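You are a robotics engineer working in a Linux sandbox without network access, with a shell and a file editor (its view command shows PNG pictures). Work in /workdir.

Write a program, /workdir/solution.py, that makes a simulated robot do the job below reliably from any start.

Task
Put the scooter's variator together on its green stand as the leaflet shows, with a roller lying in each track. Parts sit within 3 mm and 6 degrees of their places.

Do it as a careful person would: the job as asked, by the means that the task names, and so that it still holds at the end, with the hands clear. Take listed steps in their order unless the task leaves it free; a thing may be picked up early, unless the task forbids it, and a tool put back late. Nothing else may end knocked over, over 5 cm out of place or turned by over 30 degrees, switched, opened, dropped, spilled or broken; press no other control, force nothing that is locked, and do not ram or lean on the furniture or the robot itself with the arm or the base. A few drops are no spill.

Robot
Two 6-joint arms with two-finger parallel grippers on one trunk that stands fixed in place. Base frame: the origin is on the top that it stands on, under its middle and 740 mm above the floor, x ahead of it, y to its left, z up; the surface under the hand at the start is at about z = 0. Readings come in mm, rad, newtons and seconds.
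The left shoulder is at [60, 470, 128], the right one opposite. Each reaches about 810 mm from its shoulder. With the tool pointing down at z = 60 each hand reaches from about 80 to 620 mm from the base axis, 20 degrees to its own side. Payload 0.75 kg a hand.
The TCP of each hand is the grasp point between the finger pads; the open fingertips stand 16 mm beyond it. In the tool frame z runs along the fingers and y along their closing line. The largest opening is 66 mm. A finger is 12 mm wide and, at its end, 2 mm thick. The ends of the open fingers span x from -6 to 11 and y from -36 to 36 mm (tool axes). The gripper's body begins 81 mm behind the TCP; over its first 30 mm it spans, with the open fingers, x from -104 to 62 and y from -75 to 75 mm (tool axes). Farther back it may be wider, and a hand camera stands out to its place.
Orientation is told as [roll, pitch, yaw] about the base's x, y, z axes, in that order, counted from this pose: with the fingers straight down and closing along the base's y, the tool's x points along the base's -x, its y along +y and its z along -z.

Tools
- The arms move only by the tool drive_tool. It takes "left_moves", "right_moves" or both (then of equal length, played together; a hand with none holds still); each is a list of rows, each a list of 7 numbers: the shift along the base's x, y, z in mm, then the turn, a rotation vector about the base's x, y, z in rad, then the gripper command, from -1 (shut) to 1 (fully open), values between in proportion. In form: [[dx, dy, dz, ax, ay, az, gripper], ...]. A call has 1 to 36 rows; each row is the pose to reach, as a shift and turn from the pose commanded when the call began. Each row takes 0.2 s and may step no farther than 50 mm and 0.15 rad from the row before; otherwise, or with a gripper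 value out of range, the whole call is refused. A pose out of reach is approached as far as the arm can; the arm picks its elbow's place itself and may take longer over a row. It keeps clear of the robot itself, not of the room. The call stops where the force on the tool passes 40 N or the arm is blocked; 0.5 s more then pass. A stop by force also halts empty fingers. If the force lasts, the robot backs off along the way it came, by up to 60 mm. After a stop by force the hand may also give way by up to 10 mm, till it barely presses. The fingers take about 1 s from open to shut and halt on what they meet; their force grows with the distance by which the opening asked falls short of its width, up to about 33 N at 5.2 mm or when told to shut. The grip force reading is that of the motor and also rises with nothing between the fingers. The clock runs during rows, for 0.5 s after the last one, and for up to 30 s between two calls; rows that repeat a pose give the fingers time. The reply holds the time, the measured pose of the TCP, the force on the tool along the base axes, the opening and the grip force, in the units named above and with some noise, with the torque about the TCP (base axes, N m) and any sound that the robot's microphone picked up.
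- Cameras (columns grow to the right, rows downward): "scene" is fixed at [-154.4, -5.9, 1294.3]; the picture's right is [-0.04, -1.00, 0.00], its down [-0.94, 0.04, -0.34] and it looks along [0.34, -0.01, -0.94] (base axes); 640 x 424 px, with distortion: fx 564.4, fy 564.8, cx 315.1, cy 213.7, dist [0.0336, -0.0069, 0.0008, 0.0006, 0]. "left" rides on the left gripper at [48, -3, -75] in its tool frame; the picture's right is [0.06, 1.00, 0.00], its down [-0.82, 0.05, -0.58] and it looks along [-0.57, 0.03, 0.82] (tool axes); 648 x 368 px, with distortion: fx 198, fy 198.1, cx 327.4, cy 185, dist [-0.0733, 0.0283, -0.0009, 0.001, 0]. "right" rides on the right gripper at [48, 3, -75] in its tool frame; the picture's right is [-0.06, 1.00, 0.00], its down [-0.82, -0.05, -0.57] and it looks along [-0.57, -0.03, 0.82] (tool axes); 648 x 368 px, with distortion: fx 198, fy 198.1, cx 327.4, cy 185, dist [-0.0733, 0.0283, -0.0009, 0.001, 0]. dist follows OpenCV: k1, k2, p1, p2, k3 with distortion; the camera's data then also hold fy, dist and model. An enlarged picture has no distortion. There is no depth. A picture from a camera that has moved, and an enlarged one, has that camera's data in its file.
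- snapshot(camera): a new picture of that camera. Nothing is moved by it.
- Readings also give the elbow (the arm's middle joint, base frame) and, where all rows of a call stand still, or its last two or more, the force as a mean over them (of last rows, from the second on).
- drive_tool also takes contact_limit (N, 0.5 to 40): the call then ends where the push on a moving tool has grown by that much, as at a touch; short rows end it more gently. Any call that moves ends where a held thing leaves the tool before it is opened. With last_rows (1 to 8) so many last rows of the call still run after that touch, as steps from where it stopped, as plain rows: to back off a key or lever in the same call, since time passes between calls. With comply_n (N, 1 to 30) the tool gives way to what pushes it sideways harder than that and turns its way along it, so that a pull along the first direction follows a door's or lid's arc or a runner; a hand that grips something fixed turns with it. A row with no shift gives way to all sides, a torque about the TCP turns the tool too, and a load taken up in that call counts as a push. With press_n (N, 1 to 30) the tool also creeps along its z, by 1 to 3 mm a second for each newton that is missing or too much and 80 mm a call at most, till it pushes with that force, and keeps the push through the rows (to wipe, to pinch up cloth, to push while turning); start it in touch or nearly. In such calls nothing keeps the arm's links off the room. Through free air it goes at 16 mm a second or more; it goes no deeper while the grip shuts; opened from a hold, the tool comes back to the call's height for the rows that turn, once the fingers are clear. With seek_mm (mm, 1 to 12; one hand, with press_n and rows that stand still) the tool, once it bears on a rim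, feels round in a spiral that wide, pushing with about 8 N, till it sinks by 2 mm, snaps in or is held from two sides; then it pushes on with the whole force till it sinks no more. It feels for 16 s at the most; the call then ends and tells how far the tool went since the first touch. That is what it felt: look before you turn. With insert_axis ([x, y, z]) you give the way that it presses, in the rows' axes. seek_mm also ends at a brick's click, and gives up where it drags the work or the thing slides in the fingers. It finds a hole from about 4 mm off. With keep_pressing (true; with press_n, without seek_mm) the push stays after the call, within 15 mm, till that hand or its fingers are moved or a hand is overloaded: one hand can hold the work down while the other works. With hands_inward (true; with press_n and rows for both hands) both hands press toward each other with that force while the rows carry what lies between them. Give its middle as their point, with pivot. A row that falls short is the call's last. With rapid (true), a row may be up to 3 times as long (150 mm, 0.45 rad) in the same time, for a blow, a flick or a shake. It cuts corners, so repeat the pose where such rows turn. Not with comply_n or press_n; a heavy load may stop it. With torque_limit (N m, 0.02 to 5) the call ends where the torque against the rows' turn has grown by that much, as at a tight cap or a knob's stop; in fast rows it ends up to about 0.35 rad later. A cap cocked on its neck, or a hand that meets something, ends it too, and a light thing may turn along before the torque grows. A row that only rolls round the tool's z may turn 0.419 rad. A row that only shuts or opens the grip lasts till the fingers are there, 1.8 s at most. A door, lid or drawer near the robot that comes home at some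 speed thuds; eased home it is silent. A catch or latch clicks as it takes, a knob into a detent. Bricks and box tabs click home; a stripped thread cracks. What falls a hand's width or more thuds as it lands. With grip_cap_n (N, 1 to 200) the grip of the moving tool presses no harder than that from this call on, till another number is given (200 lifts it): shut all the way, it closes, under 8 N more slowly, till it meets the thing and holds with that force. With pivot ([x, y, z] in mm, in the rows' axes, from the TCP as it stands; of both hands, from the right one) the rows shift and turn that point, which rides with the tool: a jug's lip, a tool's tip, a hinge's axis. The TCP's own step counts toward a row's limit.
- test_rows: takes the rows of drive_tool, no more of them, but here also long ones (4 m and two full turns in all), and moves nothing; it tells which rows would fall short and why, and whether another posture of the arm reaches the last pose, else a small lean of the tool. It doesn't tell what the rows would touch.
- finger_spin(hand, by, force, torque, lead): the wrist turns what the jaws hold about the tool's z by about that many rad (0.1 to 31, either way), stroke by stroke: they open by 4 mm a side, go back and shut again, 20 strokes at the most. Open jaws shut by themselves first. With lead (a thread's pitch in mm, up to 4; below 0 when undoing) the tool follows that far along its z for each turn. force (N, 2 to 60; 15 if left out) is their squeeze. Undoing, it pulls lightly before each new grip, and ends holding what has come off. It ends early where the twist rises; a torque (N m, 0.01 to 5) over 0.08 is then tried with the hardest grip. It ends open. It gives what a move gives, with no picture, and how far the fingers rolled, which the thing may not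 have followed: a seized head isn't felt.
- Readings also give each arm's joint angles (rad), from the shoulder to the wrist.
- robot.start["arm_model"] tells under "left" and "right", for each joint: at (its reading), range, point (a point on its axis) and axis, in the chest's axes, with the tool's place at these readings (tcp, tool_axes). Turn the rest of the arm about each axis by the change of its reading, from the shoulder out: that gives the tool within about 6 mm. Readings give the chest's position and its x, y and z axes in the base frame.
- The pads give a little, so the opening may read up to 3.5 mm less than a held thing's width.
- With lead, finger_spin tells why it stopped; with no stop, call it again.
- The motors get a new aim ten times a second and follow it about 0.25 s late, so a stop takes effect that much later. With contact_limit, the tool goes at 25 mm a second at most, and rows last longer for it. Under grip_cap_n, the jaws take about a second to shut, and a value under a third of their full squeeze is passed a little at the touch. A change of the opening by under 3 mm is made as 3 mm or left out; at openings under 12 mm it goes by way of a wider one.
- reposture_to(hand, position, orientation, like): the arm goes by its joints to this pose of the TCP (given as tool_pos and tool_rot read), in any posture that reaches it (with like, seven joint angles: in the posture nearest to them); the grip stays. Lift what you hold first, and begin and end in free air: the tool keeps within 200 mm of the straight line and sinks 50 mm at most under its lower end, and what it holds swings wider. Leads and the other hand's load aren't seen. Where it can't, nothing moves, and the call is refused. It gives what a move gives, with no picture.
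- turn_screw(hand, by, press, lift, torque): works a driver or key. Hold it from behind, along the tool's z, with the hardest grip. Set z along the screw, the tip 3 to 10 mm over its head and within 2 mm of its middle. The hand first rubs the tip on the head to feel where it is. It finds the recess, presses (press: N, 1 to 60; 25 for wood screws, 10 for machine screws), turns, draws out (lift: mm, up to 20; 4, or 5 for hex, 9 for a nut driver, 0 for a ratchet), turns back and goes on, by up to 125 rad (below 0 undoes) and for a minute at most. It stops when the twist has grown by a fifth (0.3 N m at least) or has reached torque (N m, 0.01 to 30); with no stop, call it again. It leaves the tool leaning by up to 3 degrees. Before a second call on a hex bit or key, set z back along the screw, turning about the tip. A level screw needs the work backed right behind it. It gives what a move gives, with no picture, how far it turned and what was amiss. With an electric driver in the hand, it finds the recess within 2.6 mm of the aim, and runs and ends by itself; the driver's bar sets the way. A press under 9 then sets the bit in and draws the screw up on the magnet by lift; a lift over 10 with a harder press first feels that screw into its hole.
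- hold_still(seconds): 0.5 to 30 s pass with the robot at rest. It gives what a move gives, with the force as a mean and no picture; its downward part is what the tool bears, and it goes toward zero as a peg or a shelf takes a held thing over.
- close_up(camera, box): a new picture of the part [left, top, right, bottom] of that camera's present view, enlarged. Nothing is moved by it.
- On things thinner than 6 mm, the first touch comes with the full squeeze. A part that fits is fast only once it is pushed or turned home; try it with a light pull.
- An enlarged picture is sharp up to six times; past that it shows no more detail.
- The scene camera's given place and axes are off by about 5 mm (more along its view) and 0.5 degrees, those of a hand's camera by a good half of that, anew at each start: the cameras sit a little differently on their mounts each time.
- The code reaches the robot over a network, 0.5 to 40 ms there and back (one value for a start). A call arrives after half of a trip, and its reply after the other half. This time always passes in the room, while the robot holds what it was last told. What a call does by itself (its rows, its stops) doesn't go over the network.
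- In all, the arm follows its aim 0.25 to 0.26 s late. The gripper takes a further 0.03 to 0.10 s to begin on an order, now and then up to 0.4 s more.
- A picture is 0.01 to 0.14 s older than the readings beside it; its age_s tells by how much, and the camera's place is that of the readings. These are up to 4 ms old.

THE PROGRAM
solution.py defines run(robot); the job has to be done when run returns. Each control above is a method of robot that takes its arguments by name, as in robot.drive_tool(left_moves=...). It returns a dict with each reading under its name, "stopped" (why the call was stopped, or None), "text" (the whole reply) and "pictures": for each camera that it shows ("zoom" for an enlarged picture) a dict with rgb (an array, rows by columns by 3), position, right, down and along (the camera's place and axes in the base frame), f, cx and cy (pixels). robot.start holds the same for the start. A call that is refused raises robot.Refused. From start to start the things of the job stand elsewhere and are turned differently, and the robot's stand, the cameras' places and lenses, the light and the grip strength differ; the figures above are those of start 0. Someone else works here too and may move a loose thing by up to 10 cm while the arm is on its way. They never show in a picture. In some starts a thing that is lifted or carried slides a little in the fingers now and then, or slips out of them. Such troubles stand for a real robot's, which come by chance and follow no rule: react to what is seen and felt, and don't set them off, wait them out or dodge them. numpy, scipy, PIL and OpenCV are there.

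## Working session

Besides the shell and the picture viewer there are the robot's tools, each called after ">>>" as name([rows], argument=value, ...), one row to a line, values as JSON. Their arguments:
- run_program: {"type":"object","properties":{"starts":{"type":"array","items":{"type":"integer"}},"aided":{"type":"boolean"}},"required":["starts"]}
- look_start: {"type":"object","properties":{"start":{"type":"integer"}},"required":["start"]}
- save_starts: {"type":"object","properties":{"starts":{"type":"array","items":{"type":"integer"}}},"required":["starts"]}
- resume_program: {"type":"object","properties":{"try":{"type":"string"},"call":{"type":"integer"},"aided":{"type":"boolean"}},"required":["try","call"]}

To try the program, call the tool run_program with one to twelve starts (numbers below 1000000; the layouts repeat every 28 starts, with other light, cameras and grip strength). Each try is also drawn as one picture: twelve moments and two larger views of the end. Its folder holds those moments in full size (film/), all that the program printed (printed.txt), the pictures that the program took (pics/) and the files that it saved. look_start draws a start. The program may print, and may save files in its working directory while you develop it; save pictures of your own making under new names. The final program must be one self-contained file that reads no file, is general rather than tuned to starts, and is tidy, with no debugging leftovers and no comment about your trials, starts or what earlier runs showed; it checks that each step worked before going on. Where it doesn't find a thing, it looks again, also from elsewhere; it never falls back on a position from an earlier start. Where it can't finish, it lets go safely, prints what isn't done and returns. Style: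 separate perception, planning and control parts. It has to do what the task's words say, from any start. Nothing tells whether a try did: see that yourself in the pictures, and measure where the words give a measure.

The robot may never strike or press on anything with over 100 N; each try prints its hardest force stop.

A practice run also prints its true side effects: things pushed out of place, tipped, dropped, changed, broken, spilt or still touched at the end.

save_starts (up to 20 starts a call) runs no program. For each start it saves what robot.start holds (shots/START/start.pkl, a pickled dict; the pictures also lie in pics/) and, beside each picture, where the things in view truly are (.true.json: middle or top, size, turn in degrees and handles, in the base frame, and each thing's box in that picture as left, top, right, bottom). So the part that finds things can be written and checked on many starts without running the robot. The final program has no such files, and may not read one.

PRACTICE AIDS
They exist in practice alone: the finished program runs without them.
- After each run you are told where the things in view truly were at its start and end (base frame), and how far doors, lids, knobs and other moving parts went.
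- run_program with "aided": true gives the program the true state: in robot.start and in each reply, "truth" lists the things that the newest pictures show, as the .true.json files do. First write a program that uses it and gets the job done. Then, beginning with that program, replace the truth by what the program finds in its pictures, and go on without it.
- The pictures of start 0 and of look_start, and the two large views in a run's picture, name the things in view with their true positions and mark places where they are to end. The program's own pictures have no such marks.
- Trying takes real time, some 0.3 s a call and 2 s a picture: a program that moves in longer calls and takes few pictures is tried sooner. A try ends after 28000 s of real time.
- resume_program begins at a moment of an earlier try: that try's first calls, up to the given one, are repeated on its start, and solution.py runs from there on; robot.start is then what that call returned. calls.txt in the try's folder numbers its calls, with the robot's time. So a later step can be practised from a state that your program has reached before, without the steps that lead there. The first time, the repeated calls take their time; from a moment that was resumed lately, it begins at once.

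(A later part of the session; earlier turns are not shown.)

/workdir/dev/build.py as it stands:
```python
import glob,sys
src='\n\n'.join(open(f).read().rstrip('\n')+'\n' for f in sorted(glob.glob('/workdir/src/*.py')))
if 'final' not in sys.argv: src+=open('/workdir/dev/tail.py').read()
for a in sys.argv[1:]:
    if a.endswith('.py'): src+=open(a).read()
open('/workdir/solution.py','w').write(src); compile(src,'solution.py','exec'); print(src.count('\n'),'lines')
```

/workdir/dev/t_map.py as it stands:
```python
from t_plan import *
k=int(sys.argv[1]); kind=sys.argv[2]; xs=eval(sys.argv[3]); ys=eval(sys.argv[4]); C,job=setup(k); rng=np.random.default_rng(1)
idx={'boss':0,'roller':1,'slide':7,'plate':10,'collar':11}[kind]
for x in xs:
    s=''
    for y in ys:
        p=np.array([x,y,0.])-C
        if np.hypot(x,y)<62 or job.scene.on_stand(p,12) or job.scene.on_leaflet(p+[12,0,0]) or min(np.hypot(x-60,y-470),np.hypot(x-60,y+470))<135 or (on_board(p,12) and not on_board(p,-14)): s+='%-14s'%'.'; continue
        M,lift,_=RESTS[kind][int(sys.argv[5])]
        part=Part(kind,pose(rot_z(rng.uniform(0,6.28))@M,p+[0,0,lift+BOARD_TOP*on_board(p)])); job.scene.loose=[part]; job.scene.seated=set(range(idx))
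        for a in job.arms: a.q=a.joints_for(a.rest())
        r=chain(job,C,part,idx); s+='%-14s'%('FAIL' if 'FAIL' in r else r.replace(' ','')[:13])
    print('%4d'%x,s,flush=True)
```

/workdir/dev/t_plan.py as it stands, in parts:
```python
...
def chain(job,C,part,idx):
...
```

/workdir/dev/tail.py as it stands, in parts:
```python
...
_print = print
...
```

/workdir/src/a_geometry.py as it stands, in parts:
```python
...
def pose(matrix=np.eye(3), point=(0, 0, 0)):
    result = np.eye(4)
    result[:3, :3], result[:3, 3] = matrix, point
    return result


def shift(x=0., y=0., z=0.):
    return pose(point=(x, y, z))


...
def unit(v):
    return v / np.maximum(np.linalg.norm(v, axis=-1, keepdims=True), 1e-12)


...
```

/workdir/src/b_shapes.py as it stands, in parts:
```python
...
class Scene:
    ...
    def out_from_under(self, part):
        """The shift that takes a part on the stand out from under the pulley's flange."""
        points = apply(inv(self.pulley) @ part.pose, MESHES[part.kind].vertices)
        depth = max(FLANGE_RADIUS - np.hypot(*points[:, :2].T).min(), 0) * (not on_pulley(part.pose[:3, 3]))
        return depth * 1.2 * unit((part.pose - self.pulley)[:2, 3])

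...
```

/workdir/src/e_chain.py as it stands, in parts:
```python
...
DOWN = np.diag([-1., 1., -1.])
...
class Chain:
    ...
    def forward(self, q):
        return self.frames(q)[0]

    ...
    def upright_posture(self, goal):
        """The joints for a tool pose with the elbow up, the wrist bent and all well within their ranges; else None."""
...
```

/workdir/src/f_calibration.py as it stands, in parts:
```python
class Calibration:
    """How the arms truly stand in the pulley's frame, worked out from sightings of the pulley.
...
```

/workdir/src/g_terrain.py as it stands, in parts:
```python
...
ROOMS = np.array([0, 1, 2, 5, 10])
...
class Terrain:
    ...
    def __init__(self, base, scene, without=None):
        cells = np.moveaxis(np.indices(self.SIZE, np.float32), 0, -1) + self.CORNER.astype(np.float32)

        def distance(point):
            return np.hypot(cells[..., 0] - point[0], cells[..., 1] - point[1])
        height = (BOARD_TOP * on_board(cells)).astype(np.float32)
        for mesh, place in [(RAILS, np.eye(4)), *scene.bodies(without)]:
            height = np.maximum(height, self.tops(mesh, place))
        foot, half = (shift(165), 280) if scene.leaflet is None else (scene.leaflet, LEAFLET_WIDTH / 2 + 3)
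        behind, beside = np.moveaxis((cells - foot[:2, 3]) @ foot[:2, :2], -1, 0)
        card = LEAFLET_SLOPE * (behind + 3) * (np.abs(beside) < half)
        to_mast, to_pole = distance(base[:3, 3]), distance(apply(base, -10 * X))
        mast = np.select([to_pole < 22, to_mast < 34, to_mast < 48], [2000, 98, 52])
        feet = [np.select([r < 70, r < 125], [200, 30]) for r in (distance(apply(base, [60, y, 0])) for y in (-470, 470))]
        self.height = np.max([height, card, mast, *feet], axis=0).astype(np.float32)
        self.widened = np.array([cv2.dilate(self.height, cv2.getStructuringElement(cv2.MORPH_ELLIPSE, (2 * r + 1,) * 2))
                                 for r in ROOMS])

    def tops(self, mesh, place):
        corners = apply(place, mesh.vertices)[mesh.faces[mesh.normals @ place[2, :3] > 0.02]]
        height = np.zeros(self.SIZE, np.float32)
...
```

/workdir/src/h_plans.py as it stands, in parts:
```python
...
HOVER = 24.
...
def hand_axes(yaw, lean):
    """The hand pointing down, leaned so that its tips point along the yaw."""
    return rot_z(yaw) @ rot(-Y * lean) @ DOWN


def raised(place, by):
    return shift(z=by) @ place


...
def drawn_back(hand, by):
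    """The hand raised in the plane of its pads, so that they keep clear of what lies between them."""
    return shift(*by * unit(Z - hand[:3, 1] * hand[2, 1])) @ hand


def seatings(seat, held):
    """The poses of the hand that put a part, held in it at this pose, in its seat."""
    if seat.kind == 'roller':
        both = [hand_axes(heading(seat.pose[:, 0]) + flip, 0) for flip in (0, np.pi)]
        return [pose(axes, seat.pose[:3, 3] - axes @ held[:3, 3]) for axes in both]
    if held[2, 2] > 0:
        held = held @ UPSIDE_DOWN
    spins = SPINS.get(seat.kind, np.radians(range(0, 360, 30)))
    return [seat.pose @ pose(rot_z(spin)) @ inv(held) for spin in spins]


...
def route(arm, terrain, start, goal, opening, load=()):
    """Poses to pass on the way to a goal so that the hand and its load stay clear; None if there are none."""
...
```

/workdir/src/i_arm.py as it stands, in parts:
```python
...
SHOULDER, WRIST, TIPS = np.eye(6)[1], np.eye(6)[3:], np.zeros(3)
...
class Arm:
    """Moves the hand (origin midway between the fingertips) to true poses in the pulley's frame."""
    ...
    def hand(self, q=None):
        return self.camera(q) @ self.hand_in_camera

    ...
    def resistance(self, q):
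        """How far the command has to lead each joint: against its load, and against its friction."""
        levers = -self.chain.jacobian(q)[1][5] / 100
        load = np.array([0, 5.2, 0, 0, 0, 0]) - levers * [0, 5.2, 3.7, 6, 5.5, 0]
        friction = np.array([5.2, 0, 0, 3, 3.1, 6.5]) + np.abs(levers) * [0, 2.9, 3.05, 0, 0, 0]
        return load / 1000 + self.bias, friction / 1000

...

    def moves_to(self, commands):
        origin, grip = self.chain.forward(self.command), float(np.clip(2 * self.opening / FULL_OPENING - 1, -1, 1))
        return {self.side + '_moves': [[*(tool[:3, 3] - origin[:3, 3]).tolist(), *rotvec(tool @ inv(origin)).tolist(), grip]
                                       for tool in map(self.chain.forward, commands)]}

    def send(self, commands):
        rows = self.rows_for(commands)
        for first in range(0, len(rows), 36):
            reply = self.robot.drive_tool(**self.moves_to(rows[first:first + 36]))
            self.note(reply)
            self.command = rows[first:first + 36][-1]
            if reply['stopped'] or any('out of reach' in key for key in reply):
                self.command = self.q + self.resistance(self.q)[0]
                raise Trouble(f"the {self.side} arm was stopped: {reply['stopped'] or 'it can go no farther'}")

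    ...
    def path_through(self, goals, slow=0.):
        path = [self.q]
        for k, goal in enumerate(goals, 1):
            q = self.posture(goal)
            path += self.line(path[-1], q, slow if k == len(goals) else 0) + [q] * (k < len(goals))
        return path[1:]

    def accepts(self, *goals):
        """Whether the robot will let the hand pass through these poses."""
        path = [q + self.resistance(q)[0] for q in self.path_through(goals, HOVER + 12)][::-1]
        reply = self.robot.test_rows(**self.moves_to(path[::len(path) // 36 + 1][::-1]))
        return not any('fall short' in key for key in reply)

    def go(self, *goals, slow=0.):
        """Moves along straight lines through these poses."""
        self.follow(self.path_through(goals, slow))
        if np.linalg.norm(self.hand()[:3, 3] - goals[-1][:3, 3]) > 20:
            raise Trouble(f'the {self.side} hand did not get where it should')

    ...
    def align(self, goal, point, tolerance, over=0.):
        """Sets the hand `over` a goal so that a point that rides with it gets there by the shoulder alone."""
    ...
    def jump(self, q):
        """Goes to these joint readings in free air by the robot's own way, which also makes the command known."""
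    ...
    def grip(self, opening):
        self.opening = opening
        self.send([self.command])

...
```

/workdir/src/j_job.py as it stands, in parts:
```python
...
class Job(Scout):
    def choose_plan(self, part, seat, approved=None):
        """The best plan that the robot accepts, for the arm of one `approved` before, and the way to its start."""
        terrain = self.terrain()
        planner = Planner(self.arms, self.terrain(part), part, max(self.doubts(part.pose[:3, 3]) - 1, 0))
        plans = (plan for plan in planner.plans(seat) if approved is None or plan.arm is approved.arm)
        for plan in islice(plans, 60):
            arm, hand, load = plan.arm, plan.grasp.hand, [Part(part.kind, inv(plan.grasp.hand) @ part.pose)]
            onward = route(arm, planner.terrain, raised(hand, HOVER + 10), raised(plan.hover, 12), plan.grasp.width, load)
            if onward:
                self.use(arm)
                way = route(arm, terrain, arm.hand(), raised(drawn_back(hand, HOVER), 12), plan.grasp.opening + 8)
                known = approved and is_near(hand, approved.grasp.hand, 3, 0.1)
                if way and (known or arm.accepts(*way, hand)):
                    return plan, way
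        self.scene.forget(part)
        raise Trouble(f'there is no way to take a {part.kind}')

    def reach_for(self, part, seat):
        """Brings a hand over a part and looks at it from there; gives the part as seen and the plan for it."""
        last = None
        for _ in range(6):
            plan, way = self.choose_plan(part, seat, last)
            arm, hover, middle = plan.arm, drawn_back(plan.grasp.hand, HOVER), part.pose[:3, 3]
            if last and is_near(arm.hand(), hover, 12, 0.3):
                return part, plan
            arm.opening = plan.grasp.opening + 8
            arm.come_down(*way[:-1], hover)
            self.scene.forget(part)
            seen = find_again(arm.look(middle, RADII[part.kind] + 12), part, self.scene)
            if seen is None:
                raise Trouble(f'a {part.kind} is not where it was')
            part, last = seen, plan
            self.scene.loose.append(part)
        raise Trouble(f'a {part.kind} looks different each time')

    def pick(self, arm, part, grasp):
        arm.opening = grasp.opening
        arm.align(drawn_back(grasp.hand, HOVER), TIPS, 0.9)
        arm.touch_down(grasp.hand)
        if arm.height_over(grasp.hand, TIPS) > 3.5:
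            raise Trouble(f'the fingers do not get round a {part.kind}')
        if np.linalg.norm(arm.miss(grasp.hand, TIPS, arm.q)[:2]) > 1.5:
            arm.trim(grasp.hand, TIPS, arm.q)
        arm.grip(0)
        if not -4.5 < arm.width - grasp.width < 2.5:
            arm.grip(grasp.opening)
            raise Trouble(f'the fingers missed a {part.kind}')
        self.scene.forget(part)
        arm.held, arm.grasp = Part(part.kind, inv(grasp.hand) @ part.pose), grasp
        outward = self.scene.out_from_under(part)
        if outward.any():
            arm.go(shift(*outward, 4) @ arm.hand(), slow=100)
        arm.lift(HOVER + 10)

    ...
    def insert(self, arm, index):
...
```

```bash
cd /workdir && for s in 305 333; do echo == $s; awk '/PLAN roller.*tips \(-2[12].,10/{f=1} f' runs/040_start$s/log.txt | grep "PLAN.*-2[12].,10\|SHORT\|STOPPED\|test_rows\|hov roller (-2[12].,10" | sed 's/  */ /g; s/SHORT.*as the arm can: /SHORT /; s/test_rows 1: //' | cut -c1-150 | head -60; done
```

```text
== 305
134 162 PLAN roller right lean -30 open 25 cost 0.73 tips (-216,103,12) spot False way 2
136 167 hov roller (-218,103,9) -> (-219.1,102.3,9.5) z(0.1,1.0,-0.1) yaw -105 fit 0.78 621 col 0.91
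137 167 test_rows row 19: the arm would meet the robot's body; short by 7.0 mm and 0.0 rad; no clear posture
137 167 PLAN roller right lean -30 open 25 cost 1.33 tips (-218,102,12) spot False way 3
140 176 SHORT row 2 (row 2: the arm would meet the robot's body; short by 8.0 mm and 0.0 rad)
168 217 PLAN roller right lean 50 open 25 cost 1.40 tips (-217,102,11) spot False way 2
169 222 STOPPED stopped in row 18 (right hand): the arm was blocked (arm near the robot's body); the commanded pose is now the measured one
194 257 PLAN roller right lean -20 open 25 cost 1.85 tips (-214,102,6) spot (76,-200,9) way 2
196 262 hov roller (-219,102,9) -> (-219.4,103.1,11.6) z(0.1,1.0,-0.0) yaw 176 fit 0.77 599 col 0.96
196 262 PLAN roller right lean -20 open 20 cost 1.70 tips (-214,102,8) spot (76,-200,9) way 3
197 264 SHORT row 1 (row 1: the arm would meet the robot's body; short by 4.0 mm and 0.017 rad)
236 330 PLAN roller right lean -30 open 25 cost 1.53 tips (-215,103,9) spot (76,-200,9) way 2
238 336 hov roller (-219,103,12) -> (-219.1,102.9,10.2) z(0.1,1.0,0.0) yaw 160 fit 0.89 599 col 0.89
238 336 PLAN roller right lean -30 open 25 cost 1.78 tips (-213,102,9) spot (76,-200,9) way 3
239 338 SHORT row 4 (row 4: the arm would meet the robot's body; short by 4.0 mm and 0.0 rad)
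242 340 PLAN roller right lean -30 open 25 cost 1.73 tips (-214,102,7) spot (76,-200,9) way 2
243 344 SHORT row 10 (row 10: the arm would meet the robot's body; short by 4.0 mm and 0.0 rad)
246 345 PLAN roller right lean -30 open 25 cost 1.32 tips (-214,102,7) spot (76,-200,9) way 2
247 348 SHORT row 7 (row 7: the arm would meet the robot's body; short by 3.0 mm and 0.0 rad)
250 350 PLAN roller right lean -20 open 20 cost 1.93 tips (-214,102,7) spot (76,-200,9) way 2
251 352 SHORT row 5 (row 5: the arm would meet the robot's body; short by 3.0 mm and 0.0 rad)
254 354 PLAN roller right lean -30 open 25 cost 1.94 tips (-216,103,9) spot (76,-200,9) way 2
255 357 SHORT row 6 (row 6: the arm would meet the robot's body; short by 4.0 mm and 0.0 rad)
258 359 PLAN roller right lean -20 open 25 cost 1.84 tips (-214,102,7) spot (76,-200,9) way 2
259 361 SHORT row 5 (row 5: the arm would meet the robot's body; short by 4.0 mm and 0.0 rad)
262 363 PLAN roller right lean -30 open 25 cost 1.70 tips (-214,102,7) spot (76,-200,9) way 2
263 366 SHORT row 5 (row 5: the arm would meet the robot's body; short by 3.0 mm and 0.0 rad)
266 367 test_rows 1 is at the shoulder); short by 1.0 mm and 1.326 rad; another posture of the arm reaches t
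267 367 PLAN roller right lean -30 open 20 cost 2.55 tips (-214,102,7) spot (76,-200,9) way 2
268 370 SHORT row 6 (row 6: the arm would meet the robot's body; short by 4.0 mm and 0.0 rad)
271 372 PLAN roller right lean -30 open 25 cost 1.99 tips (-214,102,7) spot (76,-200,9) way 2
272 376 SHORT row 10 (row 10: the arm would meet the robot's body; short by 4.0 mm and 0.0 rad)
== 333
138 147 PLAN roller right lean -30 open 25 cost 1.29 tips (-216,103,8) spot (-71,-129,9) way 2
139 153 SHORT row 15 (row 15: the arm would meet the robot's body; short by 4.0 mm and 0.0 rad)
164 189 PLAN roller right lean 45 open 25 cost 1.23 tips (-217,103,11) spot False way 2
165 193 SHORT row 18 (row 18: the arm would meet the robot's body; short by 5.0 mm and 0.0 rad)
191 231 PLAN roller right lean -30 open 25 cost 1.34 tips (-216,103,8) spot (-71,-129,9) way 2
192 235 STOPPED stopped in row 12 (right hand): the arm was blocked (arm near the robot's body); the commanded pose is now the measured one
233 309 PLAN roller right lean -30 open 25 cost 1.34 tips (-216,103,8) spot (-71,-129,9) way 2
234 313 SHORT row 15 (row 15: the arm would meet the robot's body; short by 4.0 mm and 0.0 rad)
237 315 test_rows row 8: the arm would meet the robot's body; short by 6.0 mm and 0.0 rad; another posture o
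238 315 test_rows row 17: the arm would meet the robot's body; short by 7.0 mm and 0.0 rad; another posture 
239 315 test_rows row 7: the arm would meet the robot's body; short by 6.0 mm and 0.0 rad; no clear posture 
240 315 test_rows row 17: the arm would meet the robot's body; short by 7.0 mm and 0.0 rad; another posture 
241 315 test_rows row 8: the arm would meet the robot's body; short by 6.0 mm and 0.0 rad; another posture o
242 315 test_rows row 17: the arm would meet the robot's body; short by 8.0 mm and 0.0 rad; another posture 
244 321 test_rows row 24: the arm would meet the robot's body; short by 3.0 mm and 0.0 rad; no clear posture
245 321 test_rows 1 is at the shoulder); short by 4.0 mm and 1.309 rad; another posture of the arm reaches t
246 321 test_rows row 24: the arm would meet the robot's body; short by 6.0 mm and 0.0 rad; no clear posture
247 321 test_rows row 21: the arm would meet the robot's body; short by 6.0 mm and 0.0 rad; another posture 
248 321 test_rows 1 is at the shoulder); short by 5.0 mm and 1.309 rad; another posture of the arm reaches t
249 321 test_rows 1 is at the shoulder); short by 4.0 mm and 1.292 rad; another posture of the arm reaches t
250 321 test_rows row 24: the arm would meet the robot's body; short by 3.0 mm and 0.0 rad; no clear posture
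251 321 test_rows row 20: the arm would meet the robot's body; short by 5.0 mm and 0.0 rad; no clear posture
252 321 PLAN roller right lean -30 open 25 cost 2.53 tips (-213,103,8) spot (-71,-129,9) way 2
253 327 SHORT row 18 (row 18: the arm would meet the robot's body; short by 4.0 mm and 0.0 rad)
256 329 test_rows row 8: the arm would meet the robot's body; short by 6.0 mm and 0.0 rad; another posture o
257 329 test_rows row 17: the arm would meet the robot's body; short by 7.0 mm and 0.0 rad; another posture 
258 329 test_rows row 7: the arm would meet the robot's body; short by 6.0 mm and 0.0 rad; no clear posture 
259 329 PLAN roller right lean -30 open 20 cost 1.99 tips (-213,103,8) spot (-71,-129,9) way 2
260 332 SHORT row 6 (row 6: the arm would meet the robot's body; short by 3.0 mm and 0.0 rad)
263 334 test_rows row 8: the arm would meet the robot's body; short by 5.0 mm and 0.0 rad; another posture o
265 338 test_rows row 24: the arm would meet the robot's body; short by 3.0 mm and 0.0 rad; no clear posture
266 338 PLAN roller right lean -30 open 20 cost 2.10 tips (-214,103,6) spot (-71,-129,9) way 2
267 342 SHORT row 16 (row 16: the arm would meet the robot's body; short by 3.0 mm and 0.0 rad)
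270 344 test_rows row 7: the arm would meet the robot's body; short by 5.0 mm and 0.0 rad; another posture o
271 344 test_rows row 7: the arm would meet the robot's body; short by 5.0 mm and 0.0 rad; another posture o
273 349 test_rows row 24: the arm would meet the robot's body; short by 6.0 mm and 0.0 rad; no clear posture
274 349 test_rows row 24: the arm would meet the robot's body; short by 6.0 mm and 0.0 rad; no clear posture
275 349 test_rows row 17: the arm would meet the robot's body; short by 8.0 mm and 0.0 rad; no clear posture
276 349 test_rows row 17: the arm would meet the robot's body; short by 6.0 mm and 0.0 rad; another posture 
277 349 test_rows 1 is at the shoulder); short by 5.0 mm and 1.309 rad; another posture of the arm reaches t
278 349 test_rows 1 is at the shoulder); short by 4.0 mm and 1.309 rad; another posture of the arm reaches t
279 349 PLAN roller right lean 45 open 25 cost 2.84 tips (-213,103,8) spot (-71,-129,9) way 2
280 358 SHORT row 32 (row 32: the arm would meet the robot's body; short by 4.0 mm and 0.0 rad)
283 360 test_rows row 16: the arm would meet the robot's body; short by 3.0 mm and 0.0 rad; no clear posture
285 367 test_rows row 24: the arm would meet the robot's body; short by 6.0 mm and 0.0 rad; no clear posture
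286 367 test_rows row 21: the arm would meet the robot's body; short by 5.0 mm and 0.0 rad; another posture 
287 367 test_rows row 24: the arm would meet the robot's body; short by 3.0 mm and 0.0 rad; another posture 
288 367 test_rows row 17: the arm would meet the robot's body; short by 6.0 mm and 0.0 rad; another posture 
289 367 test_rows row 16: the arm would meet the robot's body; short by 4.0 mm and 0.0 rad; another posture 
290 367 test_rows row 16: the arm would meet the robot's body; short by 4.0 mm and 0.0 rad; another posture 
291 367 test_rows 1 is at the shoulder); short by 5.0 mm and 1.309 rad; another posture of the arm reaches t
292 367 test_rows row 16: the arm would meet the robot's body; short by 4.0 mm and 0.0 rad; no clear posture
293 367 test_rows row 17: the arm would meet the robot's body; short by 6.0 mm and 0.0 rad; another posture 
294 367 test_rows row 20: the arm would meet the robot's body; short by 5.0 mm and 0.0 rad; no clear posture
295 367 test_rows row 18: the arm would meet the robot's body; short by 6.0 mm and 0.0 rad; another posture 
296 367 PLAN roller right lean -30 open 20 cost 3.04 tips (-213,103,8) spot (-71,-129,9) way 2
297 373 SHORT row 19 (row 19: the arm would meet the robot's body; short by 5.0 mm and 0.0 rad)
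300 375 test_rows row 8: the arm would meet the robot's body; short by 5.0 mm and 0.0 rad; another posture o
301 375 test_rows 1 is at the shoulder); short by 2.0 mm and 1.326 rad; another posture of the arm reaches t
302 375 test_rows 1 is at the shoulder); short by 1.0 mm and 1.309 rad; another posture of the arm reaches t
```

```bash
cd /workdir && cat > /tmp/x_probe.py <<'E'

def _probe(robot):
    cal = Calibration(robot.start); arm = Arm(robot, 'right', cal)
    arm.jump(arm.chain.upright_posture(pose(DOWN, [150, 0, 120])))
    def ok(tool):
        q = arm.chain.upright_posture(tool)
        if q is None: return None
        t = robot._r.test_rows(**arm.moves_to([q]))['text']
        return 'every row' in t
    zs = (0, 5, 10, 15, 20, 25, 30, 35, 42, 50, 58)
    _print(' ' * 12, ' '.join('%3d' % z for z in zs))
    for actual, asked, flip, lean in ((33, 33, 0, 20), (33, 33, 0, 30), (33, 33, 0, 45), (33, 33, 0, 60), (33, 33, 1, 30), (33, 33, 1, 45), (33, 20, 0, 30), (33, 66, 0, 30), (20, 20, 0, 30), (13, 13, 0, 30), (66, 66, 0, 30), (66, 20, 0, 30)):
        arm.grip(actual); arm.opening = asked
        out = []
        for z in zs:
            lo, hi = 25., 89.
            for _ in range(6):
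                x = (lo + hi) / 2
                axes = hand_axes(np.pi, np.radians(lean)) if flip else hand_axes(0, -np.radians(lean))
                r = ok(pose(axes, [x, 23, z]) @ shift(-3, 0, -13))
                if r is None: break
                if r: hi = x
                else: lo = x
            out.append('%3.0f' % hi if r is not None else '  ?')
        _print('%2d %2d %d %2d :' % (actual, asked, flip, lean), ' '.join(out))
    _print(arm.hand_in_camera, cal.mounts['right'])
_run = _probe
E
python dev/build.py /tmp/x_probe.py; cat src/f_calibration.py
```

```text
2122 lines


class Calibration:
    """How the arms truly stand in the pulley's frame, worked out from sightings of the pulley.

    The unknowns are a correction of the robot's place and, for each arm, the offsets of its joint
    readings and a correction of its camera's mount.
    """

    DEVIATIONS = np.r_[0.002, 0.002, 0.05, 15, 15, 2,
                       [0.02, 0.01, 0.01, 0.05, 0.02, 0.04, 0.005, 0.005, 0.005, 2.5, 2.5, 2.5] * 2]
    NOISE = np.repeat([0.0025, 0.35], 3)
    MIDDLE = np.array([0, 0, 55.])

    def __init__(self, start):
        self.chains = {side: Chain(start, side) for side in SIDES}
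        self.told_mounts = {side: inv(chain.forward(chain.joints_of(start))) @ View(start['pictures'][side]).pose
                            for side, chain in self.chains.items()}
        self.rough_base, self.sightings = np.eye(4), []
        self.adopt(np.zeros(30))

    @staticmethod
    def columns(side):
        return np.arange(12) + 6 + 12 * SIDES.index(side)

    def adopt(self, errors):
        self.errors, self.base = errors, step_pose(errors[:6]) @ self.rough_base
        self.offsets = {side: errors[self.columns(side)[:6]] for side in SIDES}
        self.mounts = {side: self.told_mounts[side] @ step_pose(errors[self.columns(side)[6:]]) for side in SIDES}

    def camera(self, side, q):
        return self.base @ self.chains[side].forward(q + self.offsets[side]) @ self.mounts[side]

    def misfit(self, side, q, camera):
        """How far a sighting lies from the model, and how the unknowns would change that."""
        base = self.base
        tool, points, axes = self.chains[side].frames(q + self.offsets[side])
        expected = base @ tool @ self.mounts[side]
        error = camera @ inv(expected)

        def turns(about, through):
            return np.r_[about.T, np.cross(about, self.MIDDLE - through).T]

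        def shifts(along):
            return np.r_[np.zeros((3, 3)), along]
        jacobian = np.zeros((6, 30))
        jacobian[:, :6] = np.c_[turns(np.eye(3), np.zeros(3)), shifts(np.eye(3))]
        jacobian[:, self.columns(side)] = np.c_[turns(axes @ base[:3, :3].T, apply(base, points)),
                                                turns(expected[:3, :3].T, expected[:3, 3]),
                                                shifts(expected[:3, :3])]
        residual = np.r_[rotvec(error), apply(error, self.MIDDLE) - self.MIDDLE]
        return residual / self.NOISE, jacobian / self.NOISE[:, None]

    def agreeing(self, side):
        """How many of an arm's sightings the model accounts for."""
        return sum(np.linalg.norm(self.misfit(*sighting)[0]) < 8 for sighting in self.sightings if sighting[0] == side)

    def add(self, side, q, camera):
        """Takes in that the camera truly stood at this pose when the joints read q."""
        if not self.sightings:
            moved = camera @ inv(self.camera(side, q))
            self.rough_base = pose(rot_z(heading(moved[:, 0])), moved[:3, 3] * [1, 1, 0])
            self.adopt(self.errors)
        self.sightings.append((side, q, camera))
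        for k in range(8):
            normal, pull = np.diag(self.DEVIATIONS ** -2.), -self.errors / self.DEVIATIONS ** 2
            for sighting in self.sightings:
                residual, jacobian = self.misfit(*sighting)
                weight = 1 / (1 + residual @ residual / 30) if k else 1
                normal, pull = normal + weight * jacobian.T @ jacobian, pull + weight * jacobian.T @ residual
            self.adopt(self.errors + np.linalg.solve(normal, pull))
```

>>> run_program(starts=[0], aided=true)

```text
start 0: the program ran to its end; ended at 28 s after 805 calls; force stops 0; side effects: none; picture: runs/041_start0/film.png
truly, at the start (base frame, mm): pulley boss middle [300.0, -215.0, 28.0], turned -115.0 degrees; roller weight middle [125.0, -47.0, 9.0], turned -105.0 degrees; roller weight middle [213.0, -59.0, 18.0], turned 28.0 degrees; roller weight middle [228.0, 179.0, 18.0], turned -172.0 degrees; roller weight middle [268.0, 127.0, 18.0], turned 58.0 degrees; roller weight middle [210.0, -126.0, 18.0], turned 79.0 degrees; roller weight middle [331.0, 175.0, 18.0], turned -84.0 degrees; slide piece middle [363.0, 54.0, 17.0], turned -132.0 degrees; slide piece middle [498.0, 144.0, 8.0], turned 158.0 degrees; slide piece middle [460.0, 137.0, 17.0], turned -14.0 degrees; ramp plate middle [310.0, -295.0, 23.0], turned -90.0 degrees; thrust collar middle [453.0, -13.0, 13.0], turned -127.0 degrees; variator pulley middle [325.0, -80.0, 47.0], turned -90.0 degrees; variator job board middle [340.0, -80.0, 15.0], turned -90.0 degrees; leaflet middle [619.0, -114.0, 133.0], turned -92.0 degrees
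truly, at the end (base frame, mm): pulley boss middle [300.0, -215.0, 28.0], turned -115.0 degrees; roller weight middle [125.0, -47.0, 9.0], turned -105.0 degrees; roller weight middle [213.0, -59.0, 18.0], turned 28.0 degrees; roller weight middle [228.0, 179.0, 18.0], turned -172.0 degrees; roller weight middle [268.0, 127.0, 18.0], turned 58.0 degrees; roller weight middle [210.0, -126.0, 18.0], turned 79.0 degrees; roller weight middle [331.0, 175.0, 18.0], turned -84.0 degrees; slide piece middle [363.0, 54.0, 17.0], turned -132.0 degrees; slide piece middle [498.0, 144.0, 8.0], turned 158.0 degrees; slide piece middle [460.0, 137.0, 17.0], turned -14.0 degrees; ramp plate middle [310.0, -295.0, 23.0], turned -90.0 degrees; thrust collar middle [453.0, -13.0, 13.0], turned -127.0 degrees; variator pulley middle [325.0, -80.0, 47.0], turned -90.0 degrees; variator job board middle [340.0, -80.0, 15.0], turned -90.0 degrees
               0   5  10  15  20  25  30  35  42  50  58
33 33 0 20 :  55  56  57  58  58  59  60  60  60  55  39
33 33 0 30 :  50  52  53  55  56  59  59  59  59  53  38
33 33 0 45 :  41  45  48  51  55  59  59  59  59  53  38
33 33 0 60 :  36  41  46  50  55  59  59  58  58  53  37
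33 33 1 30 :  56  56  57  58  58  60  60  60  60  54  39
33 33 1 45 :  52  54  56  57  59  60  60  60  60  54  39
33 20 0 30 :  50  52  53  55  56  59  59  59  59  53  38
33 66 0 30 :  50  52  53  55  56  59  59  59  59  53  38
20 20 0 30 :  50  52  53  54  56  58  59  59  59  52  37
13 13 0 30 :  50  52  53  54  55  57  58  58  58  51  36
66 66 0 30 :  48  50  52  54  55  58  59  59  59  52  37
66 20 0 30 :  48  50  52  54  55  58  59  59  59  52  37
[[ -0.06   1.     0.    -0.63]
 [ -0.82  -0.05  -0.57 -16.38]
 [ -0.57  -0.04   0.82  96.51]
 [  0.     0.     0.     1.  ]] [[ -0.06  -0.82  -0.57  46.91]
 [  1.    -0.05  -0.04   3.31]
 [  0.    -0.57   0.82 -75.41]
 [  0.     0.     0.     1.  ]]
```

```bash
cd /workdir && python - <<'E'
import sys; sys.path.insert(0,'/workdir/dev'); from ed import *
sub('src/g_terrain.py','''                                 for r in ROOMS])
''','''                                 for r in ROOMS])
        # The robot lets nothing but the fingertips, and those only low down, come close to the mast's foot.
        self.widened[-2:] = np.maximum(self.widened[-2:], [55 * (to_mast < 58), 55 * (to_mast < 70)])
''')
sub('src/h_plans.py','''def seatings(''','''def off_mast(arm, hand):
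    """The level shift, in the plane of the pads, that a hand needs before it may rise beside the mast's foot."""
    offset, along = (hand - arm.calibration.base)[:3, 3] * [1, 1, 0], unit(np.cross(hand[:3, 1], Z))
    return along * (along @ unit(offset)) * max(82 - np.linalg.norm(offset), 0)


def hover_for(arm, grasp):
    """The hand's pose from which it goes down to a grasp."""
    return shift(*off_mast(arm, grasp.hand)) @ drawn_back(grasp.hand, HOVER)


def seatings(''')
sub('src/i_arm.py','''    def moves_to(self, commands):''','''    def moves_to(self, tools):''')
sub('src/i_arm.py','''for tool in map(self.chain.forward, commands)]}''','''for tool in tools]}''')
sub('src/i_arm.py','''self.moves_to(rows[first:first + 36]))''','''self.moves_to(map(self.chain.forward, rows[first:first + 36])))''')
cut('src/i_arm.py','    def accepts(','    def go(','''    def accepts(self, *goals):
        """Whether the robot will let the hand pass through these poses, even if it strays a little towards the mast."""
        path = self.path_through(goals, HOVER + 12)[::-1]
        tools = [self.chain.forward(q + self.resistance(q)[0]) for q in path[::len(path) // 36 + 1][::-1]]
        reply = self.robot.test_rows(**self.moves_to(shift(*-6 * unit(tool[:2, 3])) @ tool for tool in tools))
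        return not any('fall short' in key for key in reply)

''')
sub('src/j_job.py','''        for plan in islice(plans, 60):''','''        for plan in islice(plans, 120):''')
sub('src/j_job.py','''                way = route(arm, terrain, arm.hand(), raised(drawn_back(hand, HOVER), 12), plan.grasp.opening + 8)
''','''                hover = hover_for(arm, plan.grasp)
                way = route(arm, terrain, arm.hand(), raised(hover, 12), plan.grasp.opening + 8)
''')
sub('src/j_job.py','arm.accepts(*way, hand)','arm.accepts(*way, hover, hand)')
sub('src/j_job.py','plan.arm, drawn_back(plan.grasp.hand, HOVER), part.pose','plan.arm, hover_for(plan.arm, plan.grasp), part.pose')
sub('src/j_job.py','arm.align(drawn_back(grasp.hand, HOVER), TIPS, 0.9)','arm.align(hover_for(arm, grasp), TIPS, 0.9)')
sub('src/j_job.py','outward = self.scene.out_from_under(part)','outward = self.scene.out_from_under(part) + off_mast(arm, grasp.hand)[:2]')
E
grep -n "^def shift" -A4 src/a_geometry.py; grep -n "^def unit" -A3 src/a_geometry.py; python dev/build.py; cd dev; OMP_NUM_THREADS=1 timeout 500 python t_map.py 25 roller "[0,20,40,57,70]" "[-75,-62,-45,-25,0,25,45,62,75]" 1
```

```text
26:def shift(x=0., y=0., z=0.):
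27-    return pose(point=(x, y, z))
28-
29-
30-def inv(a):
63:def unit(v):
64-    return v / np.maximum(np.linalg.norm(v, axis=-1, keepdims=True), 1e-12)
65-
66-
2110 lines
   0 FAIL          r+50          .             .             .             .             .             L-40r         L+50r         
  20 r-45n         r-45          .             .             .             .             .             L-40r         L+30r         
  40 r-10          r-20          .             .             .             .             .             r-30          R-20r         
  57 r-30          r-20          r+40          R-30r         .             L-30r         L-20r         r-20          r-10          
  70 r             r-10          r+20n         R-20r         R-20r         r-20          R-20r         r-10          r+20          
```

```bash
cd /workdir && ls && wc -l src/*.py && ls runs | tail -5 && python dev/build.py && wc -l solution.py
```

```text
backup
dev
pics
runs
shots
solution.py
src
start0
     9 src/0_head.py
   155 src/a_geometry.py
   162 src/b_shapes.py
   210 src/c_vision.py
   271 src/d_finders.py
    79 src/e_chain.py
    71 src/f_calibration.py
    65 src/g_terrain.py
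   264 src/h_plans.py
   296 src/i_arm.py
   420 src/j_job.py
  2002 total
040_start279
040_start282
040_start305
040_start333
041_start0
2110 lines
2110 solution.py
```

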